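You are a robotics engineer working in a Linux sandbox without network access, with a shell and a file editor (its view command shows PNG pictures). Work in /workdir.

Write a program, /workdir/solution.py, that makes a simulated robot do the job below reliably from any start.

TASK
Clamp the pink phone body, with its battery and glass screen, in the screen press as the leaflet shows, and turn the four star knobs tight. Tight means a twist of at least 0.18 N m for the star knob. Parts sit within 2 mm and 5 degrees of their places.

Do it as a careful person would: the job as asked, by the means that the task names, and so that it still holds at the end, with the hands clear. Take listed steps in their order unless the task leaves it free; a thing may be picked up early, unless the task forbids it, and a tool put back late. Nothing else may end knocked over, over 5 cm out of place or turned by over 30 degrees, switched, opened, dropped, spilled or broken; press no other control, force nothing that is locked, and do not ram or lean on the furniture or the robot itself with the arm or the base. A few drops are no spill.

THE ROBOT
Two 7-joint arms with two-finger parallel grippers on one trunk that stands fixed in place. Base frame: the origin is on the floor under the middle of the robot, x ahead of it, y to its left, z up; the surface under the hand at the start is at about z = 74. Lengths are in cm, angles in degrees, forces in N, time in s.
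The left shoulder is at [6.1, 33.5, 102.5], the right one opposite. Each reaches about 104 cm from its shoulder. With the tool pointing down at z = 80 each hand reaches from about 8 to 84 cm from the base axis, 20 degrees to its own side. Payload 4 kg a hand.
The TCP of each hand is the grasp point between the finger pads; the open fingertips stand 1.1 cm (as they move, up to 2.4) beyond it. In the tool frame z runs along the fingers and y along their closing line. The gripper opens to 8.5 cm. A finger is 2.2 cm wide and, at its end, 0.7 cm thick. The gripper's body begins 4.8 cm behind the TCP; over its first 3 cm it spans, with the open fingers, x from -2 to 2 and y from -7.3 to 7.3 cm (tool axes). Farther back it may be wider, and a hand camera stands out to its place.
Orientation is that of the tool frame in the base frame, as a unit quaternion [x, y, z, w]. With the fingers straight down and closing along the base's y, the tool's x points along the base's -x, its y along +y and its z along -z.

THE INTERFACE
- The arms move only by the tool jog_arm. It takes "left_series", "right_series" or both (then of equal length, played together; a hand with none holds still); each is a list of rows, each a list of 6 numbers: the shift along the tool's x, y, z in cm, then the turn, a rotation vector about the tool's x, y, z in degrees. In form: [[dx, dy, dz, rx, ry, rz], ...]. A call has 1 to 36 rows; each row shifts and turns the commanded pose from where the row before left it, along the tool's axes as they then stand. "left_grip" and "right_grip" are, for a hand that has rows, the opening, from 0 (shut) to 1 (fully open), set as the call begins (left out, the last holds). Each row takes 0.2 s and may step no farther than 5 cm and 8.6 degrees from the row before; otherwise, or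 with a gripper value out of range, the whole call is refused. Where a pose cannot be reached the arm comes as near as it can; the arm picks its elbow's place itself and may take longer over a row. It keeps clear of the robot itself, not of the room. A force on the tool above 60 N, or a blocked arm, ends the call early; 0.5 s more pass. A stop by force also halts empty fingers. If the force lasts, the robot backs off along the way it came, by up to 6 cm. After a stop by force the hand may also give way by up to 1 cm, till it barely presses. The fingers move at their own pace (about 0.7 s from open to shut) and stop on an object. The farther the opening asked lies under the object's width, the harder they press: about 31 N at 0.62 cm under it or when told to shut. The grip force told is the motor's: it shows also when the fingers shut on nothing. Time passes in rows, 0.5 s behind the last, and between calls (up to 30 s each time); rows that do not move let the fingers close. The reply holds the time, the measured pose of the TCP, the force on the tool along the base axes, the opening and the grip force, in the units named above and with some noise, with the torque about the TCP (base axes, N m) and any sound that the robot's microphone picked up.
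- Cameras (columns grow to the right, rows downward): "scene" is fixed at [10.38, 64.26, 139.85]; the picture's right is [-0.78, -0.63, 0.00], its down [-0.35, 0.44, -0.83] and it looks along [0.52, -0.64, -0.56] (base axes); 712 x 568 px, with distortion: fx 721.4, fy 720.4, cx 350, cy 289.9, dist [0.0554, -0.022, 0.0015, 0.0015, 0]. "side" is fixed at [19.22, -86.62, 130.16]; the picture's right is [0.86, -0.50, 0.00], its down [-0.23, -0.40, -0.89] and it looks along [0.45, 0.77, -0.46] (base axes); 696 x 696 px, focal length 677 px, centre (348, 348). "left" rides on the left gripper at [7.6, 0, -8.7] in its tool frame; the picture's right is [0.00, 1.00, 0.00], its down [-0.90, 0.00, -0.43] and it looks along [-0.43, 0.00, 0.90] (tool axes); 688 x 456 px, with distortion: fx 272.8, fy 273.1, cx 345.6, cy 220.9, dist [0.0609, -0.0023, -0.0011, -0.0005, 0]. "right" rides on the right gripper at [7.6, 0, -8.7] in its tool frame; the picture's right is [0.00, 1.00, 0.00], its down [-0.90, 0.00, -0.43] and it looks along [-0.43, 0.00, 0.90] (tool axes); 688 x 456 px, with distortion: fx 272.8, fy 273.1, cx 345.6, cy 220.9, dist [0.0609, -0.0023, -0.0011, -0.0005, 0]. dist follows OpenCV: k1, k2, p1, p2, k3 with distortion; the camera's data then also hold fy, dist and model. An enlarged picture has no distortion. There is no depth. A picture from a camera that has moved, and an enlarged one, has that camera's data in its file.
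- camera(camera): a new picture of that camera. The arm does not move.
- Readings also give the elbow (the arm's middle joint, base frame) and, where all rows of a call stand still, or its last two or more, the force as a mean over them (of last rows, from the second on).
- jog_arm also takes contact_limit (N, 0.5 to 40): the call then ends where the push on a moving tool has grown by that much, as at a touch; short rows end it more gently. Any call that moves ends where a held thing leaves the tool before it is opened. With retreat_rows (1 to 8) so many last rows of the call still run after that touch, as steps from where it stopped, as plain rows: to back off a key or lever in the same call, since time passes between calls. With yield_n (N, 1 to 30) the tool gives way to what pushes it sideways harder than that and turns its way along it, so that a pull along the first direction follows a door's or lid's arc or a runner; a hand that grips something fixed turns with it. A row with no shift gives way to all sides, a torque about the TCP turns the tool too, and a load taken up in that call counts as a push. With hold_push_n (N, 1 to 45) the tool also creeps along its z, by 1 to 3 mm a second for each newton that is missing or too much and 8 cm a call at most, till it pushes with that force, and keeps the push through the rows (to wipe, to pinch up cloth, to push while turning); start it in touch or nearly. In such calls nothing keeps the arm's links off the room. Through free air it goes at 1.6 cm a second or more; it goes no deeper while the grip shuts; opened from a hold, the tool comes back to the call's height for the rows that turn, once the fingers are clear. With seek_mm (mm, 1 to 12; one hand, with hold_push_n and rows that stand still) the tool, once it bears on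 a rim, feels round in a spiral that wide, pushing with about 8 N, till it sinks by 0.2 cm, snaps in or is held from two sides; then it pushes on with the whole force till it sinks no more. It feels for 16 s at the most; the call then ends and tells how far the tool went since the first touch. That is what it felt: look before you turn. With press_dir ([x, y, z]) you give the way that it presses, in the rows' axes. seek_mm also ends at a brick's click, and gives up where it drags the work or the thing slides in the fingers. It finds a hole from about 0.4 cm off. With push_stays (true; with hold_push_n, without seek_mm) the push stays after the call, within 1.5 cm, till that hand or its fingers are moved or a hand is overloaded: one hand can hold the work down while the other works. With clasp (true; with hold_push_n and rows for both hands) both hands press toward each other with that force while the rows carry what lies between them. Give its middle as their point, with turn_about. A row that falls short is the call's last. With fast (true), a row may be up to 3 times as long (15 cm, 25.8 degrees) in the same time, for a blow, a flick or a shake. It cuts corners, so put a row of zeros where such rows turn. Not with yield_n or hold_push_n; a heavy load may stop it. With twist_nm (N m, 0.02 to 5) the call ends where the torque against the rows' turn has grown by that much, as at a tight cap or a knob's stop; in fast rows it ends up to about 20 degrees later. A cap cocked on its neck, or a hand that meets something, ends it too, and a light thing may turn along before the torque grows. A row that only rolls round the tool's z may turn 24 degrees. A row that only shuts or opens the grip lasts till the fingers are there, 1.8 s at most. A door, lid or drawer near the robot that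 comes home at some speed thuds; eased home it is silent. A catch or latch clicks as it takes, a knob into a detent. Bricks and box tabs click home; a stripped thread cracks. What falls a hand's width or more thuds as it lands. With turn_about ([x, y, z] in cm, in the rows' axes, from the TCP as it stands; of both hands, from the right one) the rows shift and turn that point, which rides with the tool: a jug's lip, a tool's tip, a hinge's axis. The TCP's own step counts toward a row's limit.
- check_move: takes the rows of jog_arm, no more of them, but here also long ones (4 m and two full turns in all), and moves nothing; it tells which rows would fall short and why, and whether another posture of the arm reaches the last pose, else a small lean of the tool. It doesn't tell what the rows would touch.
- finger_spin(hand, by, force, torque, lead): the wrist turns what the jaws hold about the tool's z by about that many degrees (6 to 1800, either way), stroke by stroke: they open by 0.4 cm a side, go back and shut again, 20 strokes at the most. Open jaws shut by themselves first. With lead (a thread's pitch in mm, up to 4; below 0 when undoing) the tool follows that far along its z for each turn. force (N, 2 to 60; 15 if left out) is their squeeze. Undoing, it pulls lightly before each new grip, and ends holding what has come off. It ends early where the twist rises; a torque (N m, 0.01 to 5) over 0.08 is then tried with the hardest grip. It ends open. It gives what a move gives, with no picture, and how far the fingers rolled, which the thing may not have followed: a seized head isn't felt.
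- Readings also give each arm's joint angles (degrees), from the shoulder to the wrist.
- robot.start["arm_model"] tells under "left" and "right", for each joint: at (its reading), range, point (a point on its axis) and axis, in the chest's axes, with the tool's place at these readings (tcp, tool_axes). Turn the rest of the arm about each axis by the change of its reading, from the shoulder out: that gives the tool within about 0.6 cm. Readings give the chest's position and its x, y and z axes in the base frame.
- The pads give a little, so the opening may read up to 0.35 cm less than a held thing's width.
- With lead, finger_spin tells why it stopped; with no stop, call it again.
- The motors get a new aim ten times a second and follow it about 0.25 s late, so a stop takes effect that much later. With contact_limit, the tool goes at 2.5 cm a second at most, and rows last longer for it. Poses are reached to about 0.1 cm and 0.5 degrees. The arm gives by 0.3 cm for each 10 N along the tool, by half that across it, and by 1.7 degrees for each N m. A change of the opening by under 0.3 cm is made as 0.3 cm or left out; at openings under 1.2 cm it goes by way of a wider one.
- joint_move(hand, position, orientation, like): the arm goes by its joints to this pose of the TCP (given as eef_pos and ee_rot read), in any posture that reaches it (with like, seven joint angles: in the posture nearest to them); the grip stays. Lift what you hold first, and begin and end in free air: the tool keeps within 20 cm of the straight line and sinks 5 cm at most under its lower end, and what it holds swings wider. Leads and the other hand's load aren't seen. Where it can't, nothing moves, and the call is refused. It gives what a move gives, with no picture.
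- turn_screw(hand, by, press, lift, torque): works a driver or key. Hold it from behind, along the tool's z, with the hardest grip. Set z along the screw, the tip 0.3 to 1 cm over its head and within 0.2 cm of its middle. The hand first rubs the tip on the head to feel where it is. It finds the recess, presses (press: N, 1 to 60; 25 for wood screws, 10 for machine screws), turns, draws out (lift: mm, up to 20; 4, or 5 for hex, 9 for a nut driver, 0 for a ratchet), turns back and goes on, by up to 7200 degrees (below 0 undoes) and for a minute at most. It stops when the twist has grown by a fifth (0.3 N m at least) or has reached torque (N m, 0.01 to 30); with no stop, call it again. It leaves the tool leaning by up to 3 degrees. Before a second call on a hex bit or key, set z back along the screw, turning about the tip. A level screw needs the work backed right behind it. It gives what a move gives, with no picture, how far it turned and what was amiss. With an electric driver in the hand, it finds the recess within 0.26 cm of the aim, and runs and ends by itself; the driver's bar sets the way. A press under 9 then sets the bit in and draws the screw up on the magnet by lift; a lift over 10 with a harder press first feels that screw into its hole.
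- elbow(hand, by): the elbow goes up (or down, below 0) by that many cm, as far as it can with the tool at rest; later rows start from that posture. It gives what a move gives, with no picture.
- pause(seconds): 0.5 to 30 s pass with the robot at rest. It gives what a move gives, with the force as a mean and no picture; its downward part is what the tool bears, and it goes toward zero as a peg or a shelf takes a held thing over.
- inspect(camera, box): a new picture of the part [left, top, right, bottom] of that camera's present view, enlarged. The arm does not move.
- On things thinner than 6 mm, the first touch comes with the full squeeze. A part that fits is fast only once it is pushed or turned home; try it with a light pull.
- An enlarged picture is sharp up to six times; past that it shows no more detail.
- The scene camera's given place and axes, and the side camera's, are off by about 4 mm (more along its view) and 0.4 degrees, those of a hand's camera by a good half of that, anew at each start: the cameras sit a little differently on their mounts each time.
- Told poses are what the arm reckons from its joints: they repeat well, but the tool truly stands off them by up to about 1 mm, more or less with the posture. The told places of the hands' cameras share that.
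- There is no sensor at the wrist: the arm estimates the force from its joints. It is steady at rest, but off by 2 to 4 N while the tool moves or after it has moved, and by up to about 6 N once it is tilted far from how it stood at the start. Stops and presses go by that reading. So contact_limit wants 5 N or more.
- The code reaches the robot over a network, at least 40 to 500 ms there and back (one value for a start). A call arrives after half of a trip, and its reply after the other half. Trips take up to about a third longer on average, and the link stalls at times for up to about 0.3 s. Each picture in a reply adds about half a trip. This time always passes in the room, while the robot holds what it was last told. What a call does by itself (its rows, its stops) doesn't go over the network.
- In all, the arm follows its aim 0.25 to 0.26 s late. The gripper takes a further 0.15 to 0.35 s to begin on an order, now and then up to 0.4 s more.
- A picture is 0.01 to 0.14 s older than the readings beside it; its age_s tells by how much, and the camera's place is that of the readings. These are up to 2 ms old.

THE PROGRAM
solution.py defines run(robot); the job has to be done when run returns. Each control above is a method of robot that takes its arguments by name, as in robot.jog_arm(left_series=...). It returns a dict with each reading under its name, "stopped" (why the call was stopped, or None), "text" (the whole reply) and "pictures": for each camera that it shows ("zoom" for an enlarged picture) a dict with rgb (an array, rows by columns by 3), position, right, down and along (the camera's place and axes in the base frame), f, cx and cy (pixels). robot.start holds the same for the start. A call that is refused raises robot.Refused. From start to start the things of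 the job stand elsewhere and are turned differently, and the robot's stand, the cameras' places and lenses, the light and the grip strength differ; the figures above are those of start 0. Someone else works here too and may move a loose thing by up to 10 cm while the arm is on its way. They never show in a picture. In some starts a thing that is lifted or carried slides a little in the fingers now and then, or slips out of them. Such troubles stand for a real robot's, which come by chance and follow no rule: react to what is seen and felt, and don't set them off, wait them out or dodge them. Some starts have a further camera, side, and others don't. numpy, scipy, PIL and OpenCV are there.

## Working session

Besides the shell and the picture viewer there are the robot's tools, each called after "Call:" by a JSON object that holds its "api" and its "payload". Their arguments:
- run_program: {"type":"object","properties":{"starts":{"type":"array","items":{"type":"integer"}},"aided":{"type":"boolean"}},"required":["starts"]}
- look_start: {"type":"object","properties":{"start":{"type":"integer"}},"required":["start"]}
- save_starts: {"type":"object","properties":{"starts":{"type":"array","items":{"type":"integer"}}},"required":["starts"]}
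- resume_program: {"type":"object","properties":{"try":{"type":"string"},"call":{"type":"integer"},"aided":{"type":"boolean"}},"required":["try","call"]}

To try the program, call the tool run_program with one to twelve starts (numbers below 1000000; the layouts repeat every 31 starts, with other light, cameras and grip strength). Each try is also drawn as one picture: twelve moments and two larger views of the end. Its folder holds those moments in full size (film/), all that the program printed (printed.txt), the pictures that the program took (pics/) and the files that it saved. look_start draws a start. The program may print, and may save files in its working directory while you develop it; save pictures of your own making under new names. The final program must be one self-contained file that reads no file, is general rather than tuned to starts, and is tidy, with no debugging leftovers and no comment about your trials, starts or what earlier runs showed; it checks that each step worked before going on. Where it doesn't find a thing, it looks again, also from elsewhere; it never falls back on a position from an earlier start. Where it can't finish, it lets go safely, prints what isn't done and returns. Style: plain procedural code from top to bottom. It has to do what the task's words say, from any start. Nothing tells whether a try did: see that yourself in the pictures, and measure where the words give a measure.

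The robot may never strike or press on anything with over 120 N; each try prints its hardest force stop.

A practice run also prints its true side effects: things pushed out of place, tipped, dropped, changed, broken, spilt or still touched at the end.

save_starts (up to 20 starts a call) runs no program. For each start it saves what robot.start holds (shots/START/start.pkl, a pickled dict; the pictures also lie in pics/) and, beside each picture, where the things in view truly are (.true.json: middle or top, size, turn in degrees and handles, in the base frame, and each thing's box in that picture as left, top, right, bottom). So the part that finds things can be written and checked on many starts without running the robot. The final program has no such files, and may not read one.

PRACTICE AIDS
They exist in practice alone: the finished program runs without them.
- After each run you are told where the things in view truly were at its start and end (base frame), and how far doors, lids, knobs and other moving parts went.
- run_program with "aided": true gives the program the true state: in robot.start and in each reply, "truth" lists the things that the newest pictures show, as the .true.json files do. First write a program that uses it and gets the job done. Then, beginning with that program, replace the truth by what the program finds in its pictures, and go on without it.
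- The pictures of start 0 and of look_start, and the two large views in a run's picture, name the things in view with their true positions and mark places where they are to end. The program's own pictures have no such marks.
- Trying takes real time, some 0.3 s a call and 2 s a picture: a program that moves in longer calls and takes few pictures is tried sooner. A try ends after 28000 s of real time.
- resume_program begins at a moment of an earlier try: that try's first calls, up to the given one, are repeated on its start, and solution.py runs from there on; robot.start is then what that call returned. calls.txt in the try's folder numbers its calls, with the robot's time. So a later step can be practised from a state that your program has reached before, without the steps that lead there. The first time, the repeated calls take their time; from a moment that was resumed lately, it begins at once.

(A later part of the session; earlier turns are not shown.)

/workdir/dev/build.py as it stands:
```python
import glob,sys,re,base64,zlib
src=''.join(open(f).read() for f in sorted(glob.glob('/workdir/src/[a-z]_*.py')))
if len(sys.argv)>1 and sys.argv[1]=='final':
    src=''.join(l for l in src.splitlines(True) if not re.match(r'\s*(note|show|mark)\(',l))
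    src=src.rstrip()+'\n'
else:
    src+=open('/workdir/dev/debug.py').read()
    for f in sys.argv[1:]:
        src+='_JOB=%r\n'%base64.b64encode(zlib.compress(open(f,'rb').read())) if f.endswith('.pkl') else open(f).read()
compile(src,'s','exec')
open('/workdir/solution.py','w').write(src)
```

Call:
{"api": "run_program", "payload": {"starts": [143,5,9,22]}}

```text
start 143: the program ran to its end; ended at 641 s after 422 calls; force stops 0; side effects: none; picture: runs/053_start143/film.png
truly, at the start (base frame, cm): corner guide middle [78.8, -36.7, 75.2], turned 163.0 degrees; corner guide middle [51.7, -45.3, 75.2], turned 118.0 degrees; corner guide middle [59.1, -19.6, 75.2], turned 94.0 degrees; corner guide middle [74.3, -12.2, 75.2], turned 32.0 degrees; pink phone body middle [42.3, 8.0, 75.3], turned 30.0 degrees; slim battery middle [46.8, 0.2, 75.2], turned 30.0 degrees; glass screen middle [63.4, 26.4, 75.1], turned -10.0 degrees; foam pad middle [61.8, 17.5, 75.3], turned -10.0 degrees; pressure plate middle [61.7, -33.7, 74.5], turned -5.0 degrees; cross bar middle [47.4, -31.4, 74.5], turned -155.0 degrees; cross bar middle [44.7, -15.1, 74.5], turned 99.0 degrees; star knob middle [73.2, -26.3, 75.0], turned 164.0 degrees; star knob middle [66.8, -41.5, 75.0], turned -74.0 degrees; star knob middle [61.2, -25.5, 75.0], turned 72.0 degrees; star knob middle [67.6, -18.6, 75.0], turned 104.0 degrees; parts rest middle [44.6, 4.1, 74.5], turned -60.0 degrees
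truly, at the end (base frame, cm): corner guide middle [63.2, -10.9, 76.6], turned -90.0 degrees; corner guide middle [57.8, -10.9, 76.6], turned -180.0 degrees; corner guide middle [57.9, 1.0, 76.6], turned 90.0 degrees; corner guide middle [63.2, 1.0, 76.6], turned 0.0 degrees; pink phone body middle [60.6, -4.9, 75.9], turned -90.0 degrees; slim battery middle [60.6, -3.7, 76.1], turned -90.0 degrees; glass screen middle [60.6, -5.0, 76.4], turned 90.0 degrees; foam pad middle [61.8, 17.5, 75.3], turned -10.0 degrees; pressure plate middle [61.7, -33.7, 74.5], turned -5.0 degrees; cross bar middle [47.4, -31.4, 74.5], turned -155.0 degrees; cross bar middle [44.7, -15.1, 74.5], turned 99.0 degrees; star knob middle [73.2, -26.3, 75.0], turned 164.0 degrees; star knob middle [66.8, -41.5, 75.0], turned -74.0 degrees; star knob middle [61.2, -25.5, 75.0], turned 72.0 degrees; star knob middle [67.6, -18.6, 75.0], turned 104.0 degrees; purple cell middle [52.4, -51.5, 77.6], turned -90.0 degrees
Not finished: test over. Still to do: foam pad, pressure plate, cross bar, star knob, tightening the star knobs.
[122 156s] MISSED guide; [123 157s] AGAIN guide; [148 200s] SLID guide [ 0.04 -0.05 -0.2  -0.56 -3.82  0.83]; [188 243s] FLIPTEST body; [199 264s] ASIDE body [36.51  0.96 80.2 ] 104 0.0; [200 267s] SLIPPED body [45.85  9.85 86.21]; [240 328s] FLIPTEST battery; [250 346s] ASIDE battery [36.5  -7.04 77.52] 104 0.0; [280 406s] ASIDE battery [48.52 12.95 77.45] 104 0.0; [339 500s] FLIPTEST glass; [349 516s] ASIDE glass [40.5  -7.04 80.11] 104 0.0; [377 569s] ASIDE glass [48.53 16.95 80.  ] 104 0.0; [422 641s] END cpu 106 real 633

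start 5: the program ran to its end; ended at 887 s after 511 calls; force stops 0; side effects: none; picture: runs/053_start5/film.png
truly, at the start (base frame, cm): corner guide middle [41.6, -25.4, 75.2], turned -6.0 degrees; corner guide middle [40.9, 5.9, 75.2], turned 179.0 degrees; corner guide middle [73.5, -18.4, 75.2], turned 69.0 degrees; corner guide middle [49.5, 1.6, 75.2], turned -164.0 degrees; pink phone body middle [42.4, 30.2, 75.3], turned 14.0 degrees; slim battery middle [44.6, 21.5, 75.2], turned 14.0 degrees; glass screen middle [69.5, 40.0, 75.1], turned -2.0 degrees; foam pad middle [69.2, 31.0, 75.3], turned -2.0 degrees; pressure plate middle [64.0, -23.5, 74.5], turned -67.0 degrees; cross bar middle [72.7, 18.7, 74.5], turned -15.0 degrees; cross bar middle [82.8, -19.0, 74.5], turned 155.0 degrees; star knob middle [58.6, -10.0, 75.0], turned 122.0 degrees; star knob middle [43.1, -14.8, 75.0], turned -162.0 degrees; star knob middle [72.9, -2.4, 75.0], turned -99.0 degrees; star knob middle [46.1, -24.4, 75.0], turned -98.0 degrees; purple cell middle [52.4, -36.5, 77.6], turned -90.0 degrees
truly, at the end (base frame, cm): corner guide middle [63.2, 16.0, 76.6], turned 0.0 degrees; corner guide middle [57.8, 4.0, 76.6], turned 180.0 degrees; corner guide middle [63.2, 4.0, 76.6], turned -90.0 degrees; corner guide middle [57.8, 15.9, 76.6], turned 90.0 degrees; pink phone body middle [60.5, 9.9, 75.9], turned -90.0 degrees; slim battery middle [60.6, 11.1, 76.1], turned -90.0 degrees; glass screen middle [60.6, 10.0, 76.4], turned -90.0 degrees; foam pad middle [69.2, 31.0, 75.3], turned -2.0 degrees; pressure plate middle [64.0, -23.5, 74.5], turned -67.0 degrees; cross bar middle [72.7, 18.7, 74.5], turned -15.0 degrees; cross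 bar middle [82.8, -19.0, 74.5], turned 155.0 degrees; star knob middle [58.6, -10.0, 75.0], turned 122.0 degrees; star knob middle [43.1, -14.8, 75.0], turned -162.0 degrees; star knob middle [72.9, -2.4, 75.0], turned -99.0 degrees; star knob middle [46.1, -24.4, 75.0], turned -98.0 degrees; purple cell middle [52.4, -44.5, 77.6], turned -90.0 degrees
Not finished: test over. Still to do: foam pad, pressure plate, cross bar, star knob, tightening the star knobs.
guide; [155 243s] RETRY guide [0. 0.]; [197 301s] FLIPTEST body; [208 321s] ASIDE body [44.51  7.98 74.07] 0 0.0; [224 347s] ASIDE body [44.51 -0.02 80.26] 104 0.0; [254 413s] ASIDE body [36.51  7.98 80.31] 104 0.0; [297 488s] FLIPTEST battery; [307 504s] ASIDE battery [44.51  7.98 74.05] 0 0.0; [324 536s] ASIDE battery [36.51 12.02 77.59] 104 0.0; [354 601s] ASIDE battery [44.5   4.01 77.55] 104 0.0; [409 690s] FLIPTEST glass; [419 707s] ASIDE glass [44.51  7.98 74.07] 0 0.0; [436 740s] ASIDE glass [36.51  8.02 80.19] 104 0.0; [466 805s] ASIDE glass [44.48 -3.99 80.16] 104 0.0; [511 886s] END cpu 124 real 820

start 9: the program ran to its end; ended at 1062 s after 524 calls; force stops 0; side effects: none; picture: runs/053_start9/film.png
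truly, at the start (base frame, cm): corner guide middle [48.1, 19.2, 75.2], turned -133.0 degrees; corner guide middle [56.9, -4.0, 75.2], turned 83.0 degrees; corner guide middle [44.4, -5.2, 75.2], turned -137.0 degrees; corner guide middle [72.8, 5.1, 75.2], turned 152.0 degrees; pink phone body middle [49.8, 40.6, 75.3], turned 17.0 degrees; slim battery middle [52.4, 31.9, 75.2], turned 17.0 degrees; glass screen middle [69.9, 37.5, 75.1], turned -21.0 degrees; foam pad middle [66.7, 29.1, 75.3], turned -21.0 degrees; pressure plate middle [54.0, -16.0, 74.5], turned 18.0 degrees; cross bar middle [42.0, 4.8, 74.5], turned 45.0 degrees; cross bar middle [66.8, -8.2, 74.5], turned 86.0 degrees; star knob middle [57.5, -25.7, 75.0], turned 117.0 degrees; star knob middle [66.2, -29.6, 75.0], turned 170.0 degrees; star knob middle [67.7, -21.5, 75.0], turned -105.0 degrees; star knob middle [75.4, -21.1, 75.0], turned -89.0 degrees; parts rest middle [51.1, 36.3, 74.5], turned -73.0 degrees
truly, at the end (base frame, cm): corner guide middle [57.8, 4.0, 76.6], turned -180.0 degrees; corner guide middle [57.8, 16.0, 76.6], turned 90.0 degrees; corner guide middle [63.2, 4.0, 76.6], turned -90.0 degrees; corner guide middle [63.2, 16.0, 76.6], turned 0.0 degrees; pink phone body middle [60.5, 10.1, 75.9], turned -90.0 degrees; slim battery middle [60.6, 11.3, 76.1], turned -90.0 degrees; glass screen middle [60.5, 10.0, 76.4], turned -90.0 degrees; foam pad middle [66.7, 29.1, 75.3], turned -21.0 degrees; pressure plate middle [54.0, -16.0, 74.5], turned 18.0 degrees; cross bar middle [42.0, 4.8, 74.5], turned 45.0 degrees; cross bar middle [66.8, -8.2, 74.5], turned 86.0 degrees; star knob middle [57.5, -25.7, 75.0], turned 117.0 degrees; star knob middle [66.2, -29.6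, 75.0], turned 170.0 degrees; star knob middle [67.7, -21.5, 75.0], turned -105.0 degrees; star knob middle [75.4, -21.1, 75.0], turned -89.0 degrees; purple cell middle [52.4, -44.5, 77.6], turned -90.0 degrees
Not finished: test over. Still to do: foam pad, pressure plate, cross bar, star knob, tightening the star knobs.
3.98] 0 0.0; [192 348s] ASIDE body [36.51 -3.99 80.26] 104 0.0; [221 415s] ASIDE body [40.51 20.01 73.98] 0 0.0; [238 450s] ASIDE body [36.51 -3.99 80.26] 104 0.0; [282 541s] FLIPTEST battery; [293 566s] ASIDE battery [40.52 20.01 77.53] 104 0.0; [323 638s] ASIDE battery [36.51 -3.99 77.56] 104 0.0; [351 705s] MISSED battery; [352 706s] AGAIN battery; [405 805s] FLIPTEST glass; [416 829s] ASIDE glass [40.51 20.01 73.98] 0 0.0; [433 866s] ASIDE glass [36.51 -3.99 80.15] 104 0.0; [462 933s] ASIDE glass [40.51 20.01 73.98] 0 0.0; [479 968s] ASIDE glass [36.51 -3.99 80.15] 104 0.0; [524 1062s] END cpu 125 real 923

start 22: the program ran to its end; ended at 817 s after 519 calls; force stops 0; side effects: none; picture: runs/053_start22/film.png
truly, at the start (base frame, cm): corner guide middle [79.6, 19.5, 75.2], turned 131.0 degrees; corner guide middle [83.5, -8.3, 75.2], turned 77.0 degrees; corner guide middle [46.3, 22.4, 75.2], turned -128.0 degrees; corner guide middle [37.8, -2.4, 75.2], turned 60.0 degrees; pink phone body middle [51.7, 39.7, 75.3], turned 14.0 degrees; slim battery middle [53.9, 31.0, 75.2], turned 14.0 degrees; glass screen middle [71.3, 41.3, 75.1], turned 19.0 degrees; foam pad middle [74.3, 32.8, 75.3], turned 19.0 degrees; pressure plate middle [49.4, -20.8, 74.5], turned -57.0 degrees; cross bar middle [49.6, 5.4, 74.5], turned -138.0 degrees; cross bar middle [65.9, -7.2, 74.5], turned -171.0 degrees; star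 knob middle [68.2, -16.4, 75.0], turned 100.0 degrees; star knob middle [57.3, -3.9, 75.0], turned -76.0 degrees; star knob middle [58.7, -11.5, 75.0], turned 105.0 degrees; star knob middle [73.7, -5.4, 75.0], turned 113.0 degrees; parts rest middle [52.8, 35.4, 74.5], turned -76.0 degrees
truly, at the end (base frame, cm): corner guide middle [68.2, 21.0, 76.6], turned 0.0 degrees; corner guide middle [68.2, 9.0, 76.6], turned -90.0 degrees; corner guide middle [62.8, 9.0, 76.6], turned 180.0 degrees; corner guide middle [62.9, 21.0, 76.6], turned 89.0 degrees; pink phone body middle [65.5, 14.9, 75.9], turned -90.0 degrees; slim battery middle [65.6, 16.1, 76.1], turned -90.0 degrees; glass screen middle [65.6, 14.9, 76.4], turned -90.0 degrees; foam pad middle [74.3, 32.8, 75.3], turned 19.0 degrees; pressure plate middle [49.4, -20.8, 74.5], turned -57.0 degrees; cross bar middle [49.6, 5.4, 74.5], turned -138.0 degrees; cross bar middle [65.9, -7.2, 74.5], turned -171.0 degrees; star knob middle [68.2, -16.4, 75.0], turned 100.0 degrees; star knob middle [57.3, -3.9, 75.0], turned -76.0 degrees; star knob middle [58.7, -11.5, 75.0], turned 105.0 degrees; star knob middle [73.7, -5.4, 75.0], turned 113.0 degrees; purple cell middle [57.4, -43.5, 77.6], turned -90.0 degrees
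Not finished: test over. Still to do: foam pad, pressure plate, cross bar, star knob, tightening the star knobs.
s] MISSED guide; [124 171s] AGAIN guide; [205 297s] FLIPTEST body; [216 318s] ASIDE body [49.51 17.03 80.08] 104 0.0; [245 371s] ASIDE body [45.51 21.03 73.96] 0 0.0; [262 401s] ASIDE body [41.51  1.04 80.12] 104 0.0; [306 470s] FLIPTEST battery; [317 491s] ASIDE battery [45.51 21.03 77.38] 104 0.6; [347 550s] ASIDE battery [41.51  1.04 77.42] 104 0.0; [405 635s] FLIPTEST glass; [415 650s] ASIDE glass [45.51 21.03 73.96] 0 0.0; [431 673s] ASIDE glass [41.51 29.03 80.05] 104 0.0; [459 723s] ASIDE glass [45.51 21.03 73.96] 0 0.0; [475 744s] ASIDE glass [41.51 29.03 80.05] 104 0.0; [519 817s] END cpu 123 real 767
```

```bash
cd /workdir && rm -rf dev/src_051 && cp -r src dev/src_054 && python dev/build.py final && cp solution.py dev/final_054.py && awk 'length>120' solution.py; python -m pyflakes solution.py 2>&1 | head; grep -n "note(\|show(\|mark(" solution.py; wc -l solution.py; df -h /workdir | tail -1
```

```text
python3.13: No module named pyflakes
2248 solution.py
/dev/vda        252G   19G   63G  23% /
```

Call:
{"api": "run_program", "payload": {"starts": [56,60,145,146,147,148,149,150,151,152,153,154]}}

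```text
start 56: the program ran to its end; ended at 1647 s after 924 calls; force stops 0; side effects: none; picture: runs/054_start56/film.png
truly, at the start (base frame, cm): corner guide middle [73.7, -7.1, 75.2], turned -67.0 degrees; corner guide middle [75.6, -33.7, 75.2], turned 140.0 degrees; corner guide middle [72.8, -12.9, 75.2], turned -75.0 degrees; corner guide middle [49.6, -31.9, 75.2], turned 41.0 degrees; pink phone body middle [42.9, 19.0, 75.3], turned -28.0 degrees; slim battery middle [38.7, 11.1, 75.2], turned -28.0 degrees; glass screen middle [67.2, 22.1, 75.1], turned -18.0 degrees; foam pad middle [64.3, 13.6, 75.3], turned -18.0 degrees; pressure plate middle [66.8, -25.2, 74.5], turned -89.0 degrees; cross bar middle [89.3, -36.3, 74.5], turned 29.0 degrees; cross bar middle [56.6, -32.4, 74.5], turned 160.0 degrees; star knob middle [67.7, -44.2, 75.0], turned 34.0 degrees; star knob middle [46.1, -40.2, 75.0], turned 43.0 degrees; star knob middle [55.9, -20.4, 75.0], turned -90.0 degrees; star knob middle [41.1, -15.1, 75.0], turned 17.0 degrees; parts rest middle [40.8, 15.1, 74.5], turned -118.0 degrees
truly, at the end (base frame, cm): corner guide middle [57.8, -11.0, 76.6], turned 179.0 degrees; corner guide middle [57.8, 1.0, 76.6], turned 90.0 degrees; corner guide middle [63.2, -11.0, 76.6], turned -90.0 degrees; corner guide middle [63.2, 1.0, 76.6], turned 0.0 degrees; pink phone body middle [60.5, -5.0, 75.9], turned -90.0 degrees; slim battery middle [60.6, -3.8, 76.1], turned -90.0 degrees; glass screen middle [60.5, -4.9, 76.4], turned -90.0 degrees; foam pad middle [60.5, -5.0, 76.9], turned -90.0 degrees; pressure plate middle [60.6, -4.9, 77.7], turned -90.0 degrees; cross bar middle [60.6, -1.4, 78.7], turned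 -90.0 degrees; cross bar middle [60.5, -8.6, 78.7], turned 90.0 degrees; star knob middle [65.3, -1.4, 80.2], turned -84.0 degrees; star knob middle [65.3, -8.6, 80.2], turned -91.0 degrees; star knob middle [55.7, -8.6, 80.2], turned 157.0 degrees; star knob middle [55.7, -1.4, 80.2], turned -84.0 degrees; purple cell middle [52.4, -51.5, 77.6], turned -90.0 degrees
Done: the phone is clamped and the four star knobs are tight.

start 60: the program ran to its end; ended at 1616 s after 1047 calls; force stops 0; side effects: none; picture: runs/054_start60/film.png
truly, at the start (base frame, cm): corner guide middle [68.7, -15.7, 75.2], turned -39.0 degrees; corner guide middle [56.2, -17.2, 75.2], turned -66.0 degrees; corner guide middle [91.5, -28.9, 75.2], turned 95.0 degrees; corner guide middle [54.8, -9.8, 75.2], turned -55.0 degrees; pink phone body middle [54.2, 25.8, 75.3], turned -18.0 degrees; slim battery middle [51.4, 17.2, 75.2], turned -18.0 degrees; glass screen middle [74.2, 29.1, 75.1], turned -19.0 degrees; foam pad middle [71.3, 20.6, 75.3], turned -19.0 degrees; pressure plate middle [56.7, -28.3, 74.5], turned -81.0 degrees; cross bar middle [40.0, -6.0, 74.5], turned 91.0 degrees; cross bar middle [78.6, -34.4, 74.5], turned -143.0 degrees; star knob middle [74.7, -21.4, 75.0], turned -149.0 degrees; star knob middle [76.4, -14.4, 75.0], turned -166.0 degrees; star knob middle [48.9, -35.1, 75.0], turned 110.0 degrees; star knob middle [78.4, -6.4, 75.0], turned 82.0 degrees; purple cell middle [57.4, -46.5, 77.6], turned -90.0 degrees
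truly, at the end (base frame, cm): corner guide middle [62.8, 6.0, 76.6], turned 90.0 degrees; corner guide middle [68.2, -5.9, 76.6], turned -90.0 degrees; corner guide middle [62.8, -6.0, 76.6], turned -180.0 degrees; corner guide middle [68.2, 6.0, 76.6], turned 0.0 degrees; pink phone body middle [65.5, 0.0, 75.9], turned -90.0 degrees; slim battery middle [65.5, 1.1, 76.1], turned -90.0 degrees; glass screen middle [65.5, 0.0, 76.4], turned -91.0 degrees; foam pad middle [65.5, 0.0, 76.9], turned -90.0 degrees; pressure plate middle [65.5, 0.1, 77.7], turned 90.0 degrees; cross bar middle [65.6, -3.5, 78.7], turned 90.0 degrees; cross bar middle [65.5, 3.7, 78.7], turned -90.0 degrees; star knob middle [60.7, -3.6, 80.2], turned 81.0 degrees; star knob middle [60.7, 3.6, 80.2], turned 16.0 degrees; star knob middle [70.3, -3.6, 80.2], turned -25.0 degrees; star knob middle [70.3, 3.6, 80.2], turned -28.0 degrees; yellow lead middle [45.8, 49.0, 74.2]
Done: the phone is clamped and the four star knobs are tight.

start 145: the program ran to its end; ended at 1505 s after 995 calls; force stops 0; side effects: none; picture: runs/054_start145/film.png
truly, at the start (base frame, cm): corner guide middle [48.2, 15.2, 75.2], turned 68.0 degrees; corner guide middle [46.3, -29.2, 75.2], turned 69.0 degrees; corner guide middle [54.4, 11.5, 75.2], turned 12.0 degrees; corner guide middle [54.8, -18.2, 75.2], turned 156.0 degrees; pink phone body middle [55.0, 32.7, 75.3], turned -22.0 degrees; slim battery middle [51.7, 24.3, 75.2], turned -22.0 degrees; glass screen middle [75.2, 34.0, 75.1], turned -20.0 degrees; foam pad middle [72.1, 25.6, 75.3], turned -20.0 degrees; pressure plate middle [41.9, 4.5, 74.5], turned 156.0 degrees; cross bar middle [84.1, -28.3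, 74.5], turned 178.0 degrees; cross bar middle [66.1, -16.7, 74.5], turned 160.0 degrees; star knob middle [79.6, -20.6, 75.0], turned 0.0 degrees; star knob middle [59.4, -23.9, 75.0], turned 78.0 degrees; star knob middle [76.7, -11.0, 75.0], turned 141.0 degrees; star knob middle [73.9, -29.1, 75.0], turned 143.0 degrees; purple cell middle [57.4, -41.5, 77.6], turned -90.0 degrees
truly, at the end (base frame, cm): corner guide middle [62.8, 11.0, 76.6], turned 90.0 degrees; corner guide middle [68.2, -0.9, 76.6], turned -90.0 degrees; corner guide middle [68.1, 11.0, 76.6], turned 0.0 degrees; corner guide middle [62.8, -1.0, 76.6], turned -180.0 degrees; pink phone body middle [65.5, 5.1, 75.9], turned -90.0 degrees; slim battery middle [65.6, 6.2, 76.1], turned -90.0 degrees; glass screen middle [65.5, 5.1, 76.4], turned -90.0 degrees; foam pad middle [65.6, 5.1, 76.9], turned -90.0 degrees; pressure plate middle [65.5, 5.0, 77.7], turned 91.0 degrees; cross bar middle [65.4, 8.7, 78.7], turned -90.0 degrees; cross bar middle [65.5, 1.4, 78.7], turned 89.0 degrees; star knob middle [70.3, 1.4, 80.2], turned 121.0 degrees; star knob middle [60.7, 8.6, 80.2], turned -27.0 degrees; star knob middle [70.3, 8.6, 80.2], turned 36.0 degrees; star knob middle [60.7, 1.4, 80.2], turned 27.0 degrees; purple cell middle [57.4, -45.5, 77.6], turned -90.0 degrees
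Done: the phone is clamped and the four star knobs are tight.

start 146: the program ran to its end; ended at 1512 s after 1018 calls; force stops 0; side effects: none; picture: runs/054_start146/film.png
truly, at the start (base frame, cm): corner guide middle [79.6, 19.5, 75.2], turned 131.0 degrees; corner guide middle [83.5, -8.3, 75.2], turned 77.0 degrees; corner guide middle [46.3, 22.4, 75.2], turned -128.0 degrees; corner guide middle [37.8, -2.4, 75.2], turned 60.0 degrees; pink phone body middle [51.7, 39.7, 75.3], turned 14.0 degrees; slim battery middle [53.9, 31.0, 75.2], turned 14.0 degrees; glass screen middle [71.3, 41.3, 75.1], turned 19.0 degrees; foam pad middle [74.3, 32.8, 75.3], turned 19.0 degrees; pressure plate middle [49.4, -20.8, 74.5], turned -57.0 degrees; cross bar middle [49.6, 5.4, 74.5], turned -138.0 degrees; cross bar middle [65.9, -7.2, 74.5], turned -171.0 degrees; star knob middle [68.2, -16.4, 75.0], turned 100.0 degrees; star knob middle [57.3, -3.9, 75.0], turned -76.0 degrees; star knob middle [58.7, -11.5, 75.0], turned 105.0 degrees; star knob middle [73.7, -5.4, 75.0], turned 113.0 degrees; purple cell middle [57.4, -31.5, 77.6], turned -90.0 degrees
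truly, at the end (base frame, cm): corner guide middle [68.2, 9.0, 76.6], turned -90.0 degrees; corner guide middle [68.2, 20.9, 76.6], turned 0.0 degrees; corner guide middle [62.9, 9.0, 76.6], turned 180.0 degrees; corner guide middle [62.9, 21.0, 76.6], turned 90.0 degrees; pink phone body middle [65.6, 14.9, 75.9], turned -90.0 degrees; slim battery middle [65.7, 16.1, 76.1], turned -90.0 degrees; glass screen middle [65.6, 14.9, 76.4], turned -90.0 degrees; foam pad middle [65.5, 15.0, 76.9], turned -90.0 degrees; pressure plate middle [65.6, 15.0, 77.7], turned -90.0 degrees; cross bar middle [65.6, 18.6, 78.7], turned -90.0 degrees; cross bar middle [65.6, 11.3, 78.7], turned -90.0 degrees; star knob middle [60.7, 11.4, 80.2], turned -45.0 degrees; star knob middle [60.7, 18.6, 80.2], turned 141.0 degrees; star knob middle [70.3, 18.6, 80.2], turned -78.0 degrees; star knob middle [70.3, 11.4, 80.2], turned -43.0 degrees; purple cell middle [57.4, -43.5, 77.6], turned -90.0 degrees
Done: the phone is clamped and the four star knobs are tight.

start 147: the program ran to its end; ended at 1312 s after 676 calls; force stops 0; side effects: none; picture: runs/054_start147/film.png
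truly, at the start (base frame, cm): corner guide middle [47.5, 15.3, 75.2], turned -23.0 degrees; corner guide middle [50.3, 3.0, 75.2], turned 77.0 degrees; corner guide middle [44.6, 9.4, 75.2], turned -63.0 degrees; corner guide middle [49.3, -16.4, 75.2], turned 71.0 degrees; pink phone body middle [44.6, 37.5, 75.3], turned -9.0 degrees; slim battery middle [43.2, 28.6, 75.2], turned -9.0 degrees; glass screen middle [68.7, 46.9, 75.1], turned -20.0 degrees; foam pad middle [65.6, 38.4, 75.3], turned -20.0 degrees; pressure plate middle [44.9, -4.1, 74.5], turned 175.0 degrees; cross bar middle [58.9, -9.2, 74.5], turned 57.0 degrees; cross bar middle [79.0, -13.0, 74.5], turned 78.0 degrees; star knob middle [43.1, -17.7, 75.0], turned 108.0 degrees; star knob middle [68.5, -8.5, 75.0], turned -179.0 degrees; star knob middle [74.3, 26.0, 75.0], turned -36.0 degrees; star knob middle [67.7, 0.8, 75.0], turned -115.0 degrees; parts rest middle [43.9, 33.0, 74.5], turned -99.0 degrees
truly, at the end (base frame, cm): corner guide middle [63.2, 21.0, 76.6], turned 0.0 degrees; corner guide middle [57.8, 21.0, 76.6], turned 90.0 degrees; corner guide middle [63.2, 9.0, 76.6], turned -90.0 degrees; corner guide middle [57.8, 9.0, 76.6], turned 180.0 degrees; pink phone body middle [60.5, 14.9, 75.9], turned -90.0 degrees; slim battery middle [60.0, 16.1, 76.3], turned -90.0 degrees; glass screen middle [68.7, 46.9, 75.1], turned -20.0 degrees; foam pad middle [65.6, 38.4, 75.3], turned -20.0 degrees; pressure plate middle [44.9, -4.1, 74.5], turned 175.0 degrees; cross bar middle [58.9, -9.2, 74.5], turned 57.0 degrees; cross bar middle [79.0, -13.0, 74.5], turned 78.0 degrees; star knob middle [43.1, -17.7, 75.0], turned 108.0 degrees; star knob middle [68.5, -8.5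, 75.0], turned -179.0 degrees; star knob middle [74.3, 26.0, 75.0], turned -36.0 degrees; star knob middle [67.7, 0.8, 75.0], turned -115.0 degrees; purple cell middle [52.4, -43.5, 77.6], turned -90.0 degrees
Not finished: the fingers cannot get at the battery. Still to do: battery, glass screen, foam pad, pressure plate, cross bar, star knob, tightening the star knobs.

start 148: the program ran to its end; ended at 1611 s after 906 calls; force stops 0; side effects: none; picture: runs/054_start148/film.png
truly, at the start (base frame, cm): corner guide middle [46.6, 2.2, 75.2], turned 1.0 degrees; corner guide middle [48.6, 9.8, 75.2], turned 153.0 degrees; corner guide middle [67.4, -24.5, 75.2], turned -44.0 degrees; corner guide middle [58.1, -33.4, 75.2], turned -167.0 degrees; pink phone body middle [53.2, 26.8, 75.3], turned -10.0 degrees; slim battery middle [51.7, 17.9, 75.2], turned -10.0 degrees; glass screen middle [67.9, 25.3, 75.1], turned -10.0 degrees; foam pad middle [66.5, 16.5, 75.3], turned -10.0 degrees; pressure plate middle [46.2, -28.4, 74.5], turned 9.0 degrees; cross bar middle [40.0, 0.2, 74.5], turned 28.0 degrees; cross bar middle [71.6, -32.6, 74.5], turned 87.0 degrees; star knob middle [73.1, -17.8, 75.0], turned -58.0 degrees; star knob middle [71.7, -10.7, 75.0], turned 93.0 degrees; star knob middle [73.9, 8.8, 75.0], turned -178.0 degrees; star knob middle [38.2, -9.3, 75.0], turned -95.0 degrees; parts rest middle [52.5, 22.4, 74.5], turned -100.0 degrees
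truly, at the end (base frame, cm): corner guide middle [63.2, 5.9, 76.6], turned 0.0 degrees; corner guide middle [57.8, -6.0, 76.6], turned -180.0 degrees; corner guide middle [63.2, -6.0, 76.6], turned -90.0 degrees; corner guide middle [57.8, 5.9, 76.6], turned 90.0 degrees; pink phone body middle [60.5, 0.0, 75.9], turned -90.0 degrees; slim battery middle [60.6, 1.1, 76.1], turned -90.0 degrees; glass screen middle [60.4, 0.0, 76.4], turned -90.0 degrees; foam pad middle [60.5, 0.0, 76.9], turned -90.0 degrees; pressure plate middle [60.6, 0.0, 77.7], turned 90.0 degrees; cross bar middle [60.5, 3.5, 78.7], turned 90.0 degrees; cross bar middle [60.6, -3.6, 78.7], turned 90.0 degrees; star knob middle [65.3, -3.6, 80.2], turned 146.0 degrees; star knob middle [55.7, -3.6, 80.2], turned -28.0 degrees; star knob middle [55.7, 3.6, 80.2], turned 34.0 degrees; star knob middle [65.3, 3.6, 80.2], turned -158.0 degrees; purple cell middle [52.4, -46.5, 77.6], turned -90.0 degrees
Done: the phone is clamped and the four star knobs are tight.

start 149: the program ran to its end; ended at 1778 s after 932 calls; force stops 0; side effects: none; picture: runs/054_start149/film.png
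truly, at the start (base frame, cm): corner guide middle [73.6, -7.1, 75.2], turned -67.0 degrees; corner guide middle [75.6, -33.7, 75.2], turned 140.0 degrees; corner guide middle [72.8, -13.0, 75.2], turned -75.0 degrees; corner guide middle [49.6, -31.9, 75.2], turned 41.0 degrees; pink phone body middle [42.9, 19.0, 75.3], turned -28.0 degrees; slim battery middle [38.7, 11.1, 75.2], turned -28.0 degrees; glass screen middle [67.2, 22.1, 75.1], turned -18.0 degrees; foam pad middle [64.3, 13.6, 75.3], turned -18.0 degrees; pressure plate middle [66.8, -25.2, 74.5], turned -89.0 degrees; cross bar middle [89.3, -36.3, 74.5], turned 29.0 degrees; cross bar middle [56.6, -32.4, 74.5], turned 160.0 degrees; star knob middle [67.7, -44.2, 75.0], turned 34.0 degrees; star knob middle [46.1, -40.2, 75.0], turned 43.0 degrees; star knob middle [55.9, -20.4, 75.0], turned -90.0 degrees; star knob middle [41.1, -15.1, 75.0], turned 17.0 degrees; purple cell middle [52.4, -51.5, 77.6], turned -90.0 degrees
truly, at the end (base frame, cm): corner guide middle [57.8, 1.0, 76.6], turned 90.0 degrees; corner guide middle [57.8, -11.0, 76.6], turned 180.0 degrees; corner guide middle [63.2, -11.0, 76.6], turned -90.0 degrees; corner guide middle [63.2, 0.9, 76.6], turned 0.0 degrees; pink phone body middle [60.6, -5.1, 75.9], turned -90.0 degrees; slim battery middle [60.5, -3.9, 76.1], turned -90.0 degrees; glass screen middle [60.5, -5.0, 76.4], turned -90.0 degrees; foam pad middle [60.4, -5.0, 76.9], turned -90.0 degrees; pressure plate middle [60.5, -5.0, 77.7], turned -90.0 degrees; cross bar middle [60.5, -1.4, 78.7], turned -90.0 degrees; cross bar middle [60.5, -8.6, 78.7], turned 89.0 degrees; star knob middle [65.3, -1.4, 80.2], turned -85.0 degrees; star knob middle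 [65.3, -8.6, 80.2], turned -91.0 degrees; star knob middle [55.7, -8.6, 80.2], turned 153.0 degrees; star knob middle [55.7, -1.4, 80.2], turned -87.0 degrees; purple cell middle [52.4, -51.5, 77.6], turned -90.0 degrees
Done: the phone is clamped and the four star knobs are tight.

start 150: the program ran to its end; ended at 1402 s after 830 calls; force stops 0; side effects: none; picture: runs/054_start150/film.png
truly, at the start (base frame, cm): corner guide middle [46.9, 2.2, 75.2], turned -7.0 degrees; corner guide middle [54.5, -2.6, 75.2], turned 28.0 degrees; corner guide middle [45.9, 17.6, 75.2], turned 167.0 degrees; corner guide middle [46.3, -6.6, 75.2], turned -38.0 degrees; pink phone body middle [58.2, 39.0, 75.3], turned 5.0 degrees; slim battery middle [59.1, 30.0, 75.2], turned 5.0 degrees; glass screen middle [73.3, 39.0, 75.1], turned -8.0 degrees; foam pad middle [72.2, 30.1, 75.3], turned -8.0 degrees; pressure plate middle [63.4, -18.2, 74.5], turned 94.0 degrees; cross bar middle [75.0, 0.5, 74.5], turned -179.0 degrees; cross bar middle [75.1, -23.4, 74.5], turned -95.0 degrees; star knob middle [54.1, 9.7, 75.0], turned 79.0 degrees; star knob middle [69.7, -6.9, 75.0], turned -104.0 degrees; star knob middle [57.2, -29.4, 75.0], turned -144.0 degrees; star knob middle [85.7, -18.9, 75.0], turned -146.0 degrees; parts rest middle [58.7, 34.5, 74.5], turned -85.0 degrees
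truly, at the end (base frame, cm): corner guide middle [68.2, 4.0, 76.6], turned -90.0 degrees; corner guide middle [62.9, 16.0, 76.6], turned 90.0 degrees; corner guide middle [62.9, 4.0, 76.6], turned 180.0 degrees; corner guide middle [68.2, 16.0, 76.6], turned 0.0 degrees; pink phone body middle [65.6, 9.9, 75.9], turned -90.0 degrees; slim battery middle [65.6, 11.1, 76.1], turned -90.0 degrees; glass screen middle [65.5, 9.9, 76.4], turned -90.0 degrees; foam pad middle [65.5, 9.9, 76.9], turned -90.0 degrees; pressure plate middle [65.5, 10.0, 77.7], turned 90.0 degrees; cross bar middle [65.5, 13.6, 78.7], turned 90.0 degrees; cross bar middle [65.5, 6.4, 78.7], turned -90.0 degrees; star knob middle [70.4, 13.6, 80.2], turned -70.0 degrees; star knob middle [60.8, 13.6, 80.2], turned 100.0 degrees; star knob middle [60.7, 6.4, 80.2], turned 107.0 degrees; star knob middle [70.3, 6.4, 80.2], turned 165.0 degrees; purple cell middle [57.4, -44.5, 77.6], turned -90.0 degrees
Done: the phone is clamped and the four star knobs are tight.

start 151: the program ran to its end; ended at 1547 s after 1014 calls; force stops 0; side effects: none; picture: runs/054_start151/film.png
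truly, at the start (base frame, cm): corner guide middle [46.6, -2.7, 75.2], turned -133.0 degrees; corner guide middle [77.1, -1.9, 75.2], turned -159.0 degrees; corner guide middle [45.7, -28.9, 75.2], turned -32.0 degrees; corner guide middle [47.9, -11.4, 75.2], turned -163.0 degrees; pink phone body middle [46.4, 18.4, 75.3], turned -13.0 degrees; slim battery middle [44.4, 9.7, 75.2], turned -13.0 degrees; glass screen middle [67.8, 35.8, 75.1], turned 16.0 degrees; foam pad middle [70.3, 27.1, 75.3], turned 16.0 degrees; pressure plate middle [86.2, -30.8, 74.5], turned -178.0 degrees; cross bar middle [79.3, 10.4, 74.5], turned 3.0 degrees; cross bar middle [74.1, -13.1, 74.5], turned 127.0 degrees; star knob middle [73.8, -24.9, 75.0], turned -125.0 degrees; star knob middle [53.7, -16.6, 75.0], turned 93.0 degrees; star knob middle [68.0, -27.8, 75.0], turned -151.0 degrees; star knob middle [53.3, 3.7, 75.0], turned -29.0 degrees; parts rest middle [69.0, 31.4, 74.5], turned -74.0 degrees
truly, at the end (base frame, cm): corner guide middle [62.8, -0.9, 76.6], turned -180.0 degrees; corner guide middle [68.1, 11.0, 76.6], turned 0.0 degrees; corner guide middle [62.8, 11.0, 76.6], turned -180.0 degrees; corner guide middle [68.2, -0.9, 76.6], turned -90.0 degrees; pink phone body middle [65.5, 5.0, 75.9], turned -90.0 degrees; slim battery middle [65.5, 6.2, 76.1], turned -90.0 degrees; glass screen middle [65.5, 5.0, 76.4], turned -90.0 degrees; foam pad middle [65.5, 5.1, 76.9], turned -90.0 degrees; pressure plate middle [65.5, 5.1, 77.7], turned -90.0 degrees; cross bar middle [65.5, 8.6, 78.7], turned -90.0 degrees; cross bar middle [65.5, 1.5, 78.7], turned 90.0 degrees; star knob middle [60.7, 8.6, 80.2], turned 74.0 degrees; star knob middle [70.3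, 8.6, 80.2], turned -49.0 degrees; star knob middle [60.7, 1.4, 80.2], turned 68.0 degrees; star knob middle [70.3, 1.4, 80.2], turned 33.0 degrees; yellow lead middle [45.8, 54.0, 74.2]
Done: the phone is clamped and the four star knobs are tight.

start 152: the program ran to its end; ended at 1560 s after 1030 calls; force stops 0; side effects: none; picture: runs/054_start152/film.png
truly, at the start (base frame, cm): corner guide middle [61.1, -10.2, 75.2], turned -23.0 degrees; corner guide middle [54.7, -0.3, 75.2], turned -27.0 degrees; corner guide middle [79.4, -23.5, 75.2], turned 68.0 degrees; corner guide middle [75.7, 27.4, 75.2], turned -102.0 degrees; pink phone body middle [54.1, 41.9, 75.3], turned -35.0 degrees; slim battery middle [49.0, 34.5, 75.2], turned -35.0 degrees; glass screen middle [71.3, 46.5, 75.1], turned -14.0 degrees; foam pad middle [69.1, 37.8, 75.3], turned -14.0 degrees; pressure plate middle [44.3, -11.6, 74.5], turned -80.0 degrees; cross bar middle [47.8, 15.6, 74.5], turned -49.0 degrees; cross bar middle [84.9, -13.9, 74.5], turned 128.0 degrees; star knob middle [78.0, 5.4, 75.0], turned 11.0 degrees; star knob middle [61.4, -19.3, 75.0], turned 77.0 degrees; star knob middle [76.4, 13.5, 75.0], turned 169.0 degrees; star knob middle [63.8, -0.4, 75.0], turned -14.0 degrees; parts rest middle [51.5, 38.2, 74.5], turned -125.0 degrees
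truly, at the end (base frame, cm): corner guide middle [62.9, 20.9, 76.6], turned 90.0 degrees; corner guide middle [68.2, 20.9, 76.6], turned 0.0 degrees; corner guide middle [62.9, 9.0, 76.6], turned 180.0 degrees; corner guide middle [68.2, 9.0, 76.6], turned -90.0 degrees; pink phone body middle [65.6, 14.9, 75.9], turned -90.0 degrees; slim battery middle [65.7, 16.1, 76.1], turned -90.0 degrees; glass screen middle [65.6, 14.9, 76.4], turned -90.0 degrees; foam pad middle [65.5, 14.9, 76.9], turned -91.0 degrees; pressure plate middle [65.5, 14.9, 77.7], turned -90.0 degrees; cross bar middle [65.6, 18.6, 78.7], turned -90.0 degrees; cross bar middle [65.6, 11.4, 78.7], turned 90.0 degrees; star knob middle [60.7, 18.6, 80.2], turned -144.0 degrees; star knob middle [70.3, 11.4, 80.2], turned -44.0 degrees; star knob middle [70.3, 18.6, 80.2], turned -24.0 degrees; star knob middle [60.7, 11.4, 80.2], turned -137.0 degrees; purple cell middle [57.4, -43.5, 77.6], turned -90.0 degrees
Done: the phone is clamped and the four star knobs are tight.

start 153: the program ran to its end; ended at 1826 s after 1244 calls; force stops 0; side effects: none; picture: runs/054_start153/film.png
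truly, at the start (base frame, cm): corner guide middle [68.7, -15.7, 75.2], turned -39.0 degrees; corner guide middle [56.2, -17.2, 75.2], turned -66.0 degrees; corner guide middle [91.5, -28.9, 75.2], turned 95.0 degrees; corner guide middle [54.8, -9.8, 75.2], turned -55.0 degrees; pink phone body middle [54.2, 25.8, 75.3], turned -18.0 degrees; slim battery middle [51.4, 17.2, 75.2], turned -18.0 degrees; glass screen middle [74.2, 29.1, 75.1], turned -19.0 degrees; foam pad middle [71.3, 20.6, 75.3], turned -19.0 degrees; pressure plate middle [56.7, -28.3, 74.5], turned -81.0 degrees; cross bar middle [40.0, -6.0, 74.5], turned 91.0 degrees; cross bar middle [78.6, -34.4, 74.5], turned -143.0 degrees; star knob middle [74.7, -21.4, 75.0], turned -149.0 degrees; star knob middle [76.4, -14.4, 75.0], turned -166.0 degrees; star knob middle [48.9, -35.1, 75.0], turned 110.0 degrees; star knob middle [78.4, -6.4, 75.0], turned 82.0 degrees; parts rest middle [52.8, 21.5, 74.5], turned -108.0 degrees
truly, at the end (base frame, cm): corner guide middle [62.9, 6.0, 76.6], turned 90.0 degrees; corner guide middle [68.2, -6.0, 76.6], turned -90.0 degrees; corner guide middle [62.9, -5.9, 76.6], turned -179.0 degrees; corner guide middle [68.2, 6.0, 76.6], turned 0.0 degrees; pink phone body middle [65.5, 0.0, 75.9], turned -90.0 degrees; slim battery middle [65.5, 1.2, 76.1], turned -91.0 degrees; glass screen middle [65.6, 0.1, 76.4], turned -90.0 degrees; foam pad middle [65.4, 0.0, 76.9], turned -90.0 degrees; pressure plate middle [65.5, 0.0, 77.7], turned 90.0 degrees; cross bar middle [65.5, -3.6, 78.7], turned 89.0 degrees; cross bar middle [65.5, 3.6, 78.7], turned -91.0 degrees; star knob middle [60.7, -3.6, 80.2], turned 82.0 degrees; star knob middle [60.8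, 3.6, 80.2], turned 36.0 degrees; star knob middle [70.3, -3.6, 80.2], turned -26.0 degrees; star knob middle [70.4, 3.6, 80.2], turned -16.0 degrees; yellow lead middle [45.8, 49.0, 74.2]
Done: the phone is clamped and the four star knobs are tight.

start 154: the program ran to its end; ended at 2969 s after 1526 calls; force stops 0; side effects: none; picture: runs/054_start154/film.png
truly, at the start (base frame, cm): corner guide middle [71.3, -25.8, 75.2], turned -151.0 degrees; corner guide middle [57.3, -2.3, 75.2], turned 159.0 degrees; corner guide middle [52.1, 7.4, 75.2], turned 168.0 degrees; corner guide middle [66.1, -30.9, 75.2], turned 64.0 degrees; pink phone body middle [53.6, 32.8, 75.3], turned 25.0 degrees; slim battery middle [57.4, 24.6, 75.2], turned 25.0 degrees; glass screen middle [77.0, 36.5, 75.1], turned -7.0 degrees; foam pad middle [75.9, 27.6, 75.3], turned -7.0 degrees; pressure plate middle [56.0, -25.9, 74.5], turned -178.0 degrees; cross bar middle [84.6, -1.2, 74.5], turned -11.0 degrees; cross bar middle [75.8, -17.8, 74.5], turned -120.0 degrees; star knob middle [62.6, -14.9, 75.0], turned 125.0 degrees; star knob middle [78.3, -26.4, 75.0], turned 152.0 degrees; star knob middle [45.6, -7.0, 75.0], turned -70.0 degrees; star knob middle [72.6, -9.4, 75.0], turned 153.0 degrees; parts rest middle [55.5, 28.7, 74.5], turned -65.0 degrees
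truly, at the end (base frame, cm): corner guide middle [73.2, -1.0, 76.6], turned -90.0 degrees; corner guide middle [67.9, -1.0, 76.6], turned -180.0 degrees; corner guide middle [67.8, 11.0, 76.6], turned 89.0 degrees; corner guide middle [73.1, 11.0, 76.6], turned 0.0 degrees; pink phone body middle [70.6, 5.0, 75.9], turned -90.0 degrees; slim battery middle [70.6, 6.2, 76.1], turned -89.0 degrees; glass screen middle [70.5, 5.0, 76.4], turned -90.0 degrees; foam pad middle [70.5, 5.1, 76.9], turned -90.0 degrees; pressure plate middle [70.6, 4.9, 77.7], turned 90.0 degrees; cross bar middle [70.5, 1.4, 78.7], turned -90.0 degrees; cross bar middle [70.5, 8.6, 78.7], turned -90.0 degrees; star knob middle [65.7, 1.4, 80.2], turned -11.0 degrees; star knob middle [75.3, 1.4, 80.2], turned -101.0 degrees; star knob middle [65.6, 8.6, 80.2], turned 176.0 degrees; star knob middle [75.2, 8.6, 80.2], turned -141.0 degrees; yellow lead middle [50.8, 54.0, 74.2]
Done: the phone is clamped and the four star knobs are tight.
```

```bash
cd /workdir && cmp solution.py dev/final_054.py; ls runs/054_start147 runs/054_start151; ls runs/054_start147/pics | wc -l; awk '$1>=160 && $1<=330 {printf "%s:%s%s ", $1,$2,($4=="inspect"?"*":"")}' runs/054_start147/calls.txt
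```

```text
runs/054_start147:
calls.txt
film
film.png
pics
printed.txt
solution.py

runs/054_start151:
calls.txt
film
film.png
pics
printed.txt
solution.py
400
160:218.4 161:218.5* 162:218.8* 163:219.9 164:220.8 165:221.6 166:222.4 167:224.5 168:224.6* 169:227.3 170:227.5* 171:229.2 172:230.7 173:230.8* 174:231.1* 175:236.6 176:236.7* 177:239.3 178:240.1 179:241.0 180:243.5 181:244.4 182:246.2 183:247.7 184:247.8* 185:251.9 186:252.0* 187:252.3* 188:253.5 189:254.3 190:255.1 191:256.0 192:258.2 193:258.4* 194:260.8 195:260.9* 196:262.7 197:264.3 198:264.4* 199:264.7* 200:268.9 201:269.0* 202:271.4 203:272.3 204:273.1 205:274.6 206:275.4 207:277.2 208:278.7 209:278.8* 210:282.4 211:282.5* 212:282.8* 213:283.9 214:284.8 215:285.6 216:286.5 217:288.7 218:288.9* 219:292.8 220:292.9* 221:294.9 222:296.6 223:296.7* 224:296.9* 225:301.0 226:301.1* 227:303.8 228:304.6 229:305.4 230:306.7 231:307.5 232:309.9 233:311.3 234:311.4* 235:315.4 236:315.6* 237:316.0* 238:316.8 239:318.6 240:320.1 241:320.2* 242:320.4* 243:322.4 244:323.7 245:325.7 246:328.4 247:330.0 248:330.9 249:332.1 250:332.9 251:335.9 252:336.7 253:338.0 254:338.8 255:342.0 256:342.8 257:344.1 258:344.9 259:348.1 260:349.0 261:350.3 262:351.1 263:355.1 264:355.9 265:357.2 266:358.0 267:361.8 268:362.7 269:363.9 270:364.8 271:368.7 272:369.5 273:370.8 274:371.6 275:376.6 276:377.4 277:378.7 278:379.5 279:384.4 280:385.4 281:386.8 282:387.6 283:392.6 284:393.5 285:395.1 286:395.3* 287:395.6* 288:397.8 289:399.0 290:401.0 291:403.6 292:405.3 293:406.1 294:407.4 295:408.2 296:411.1 297:412.0 298:413.2 299:414.1 300:417.1 301:417.9 302:419.1 303:420.0 304:423.0 305:423.9 306:425.1 307:425.9 308:429.9 309:430.7 310:431.9 311:432.8 312:436.6 313:437.4 314:438.6 315:439.5 316:443.3 317:444.1 318:445.4 319:446.2 320:451.2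 321:452.1 322:453.3 323:454.2 324:459.1 325:460.0 326:461.2 327:462.0 328:467.1 329:467.9 330:469.8 
```

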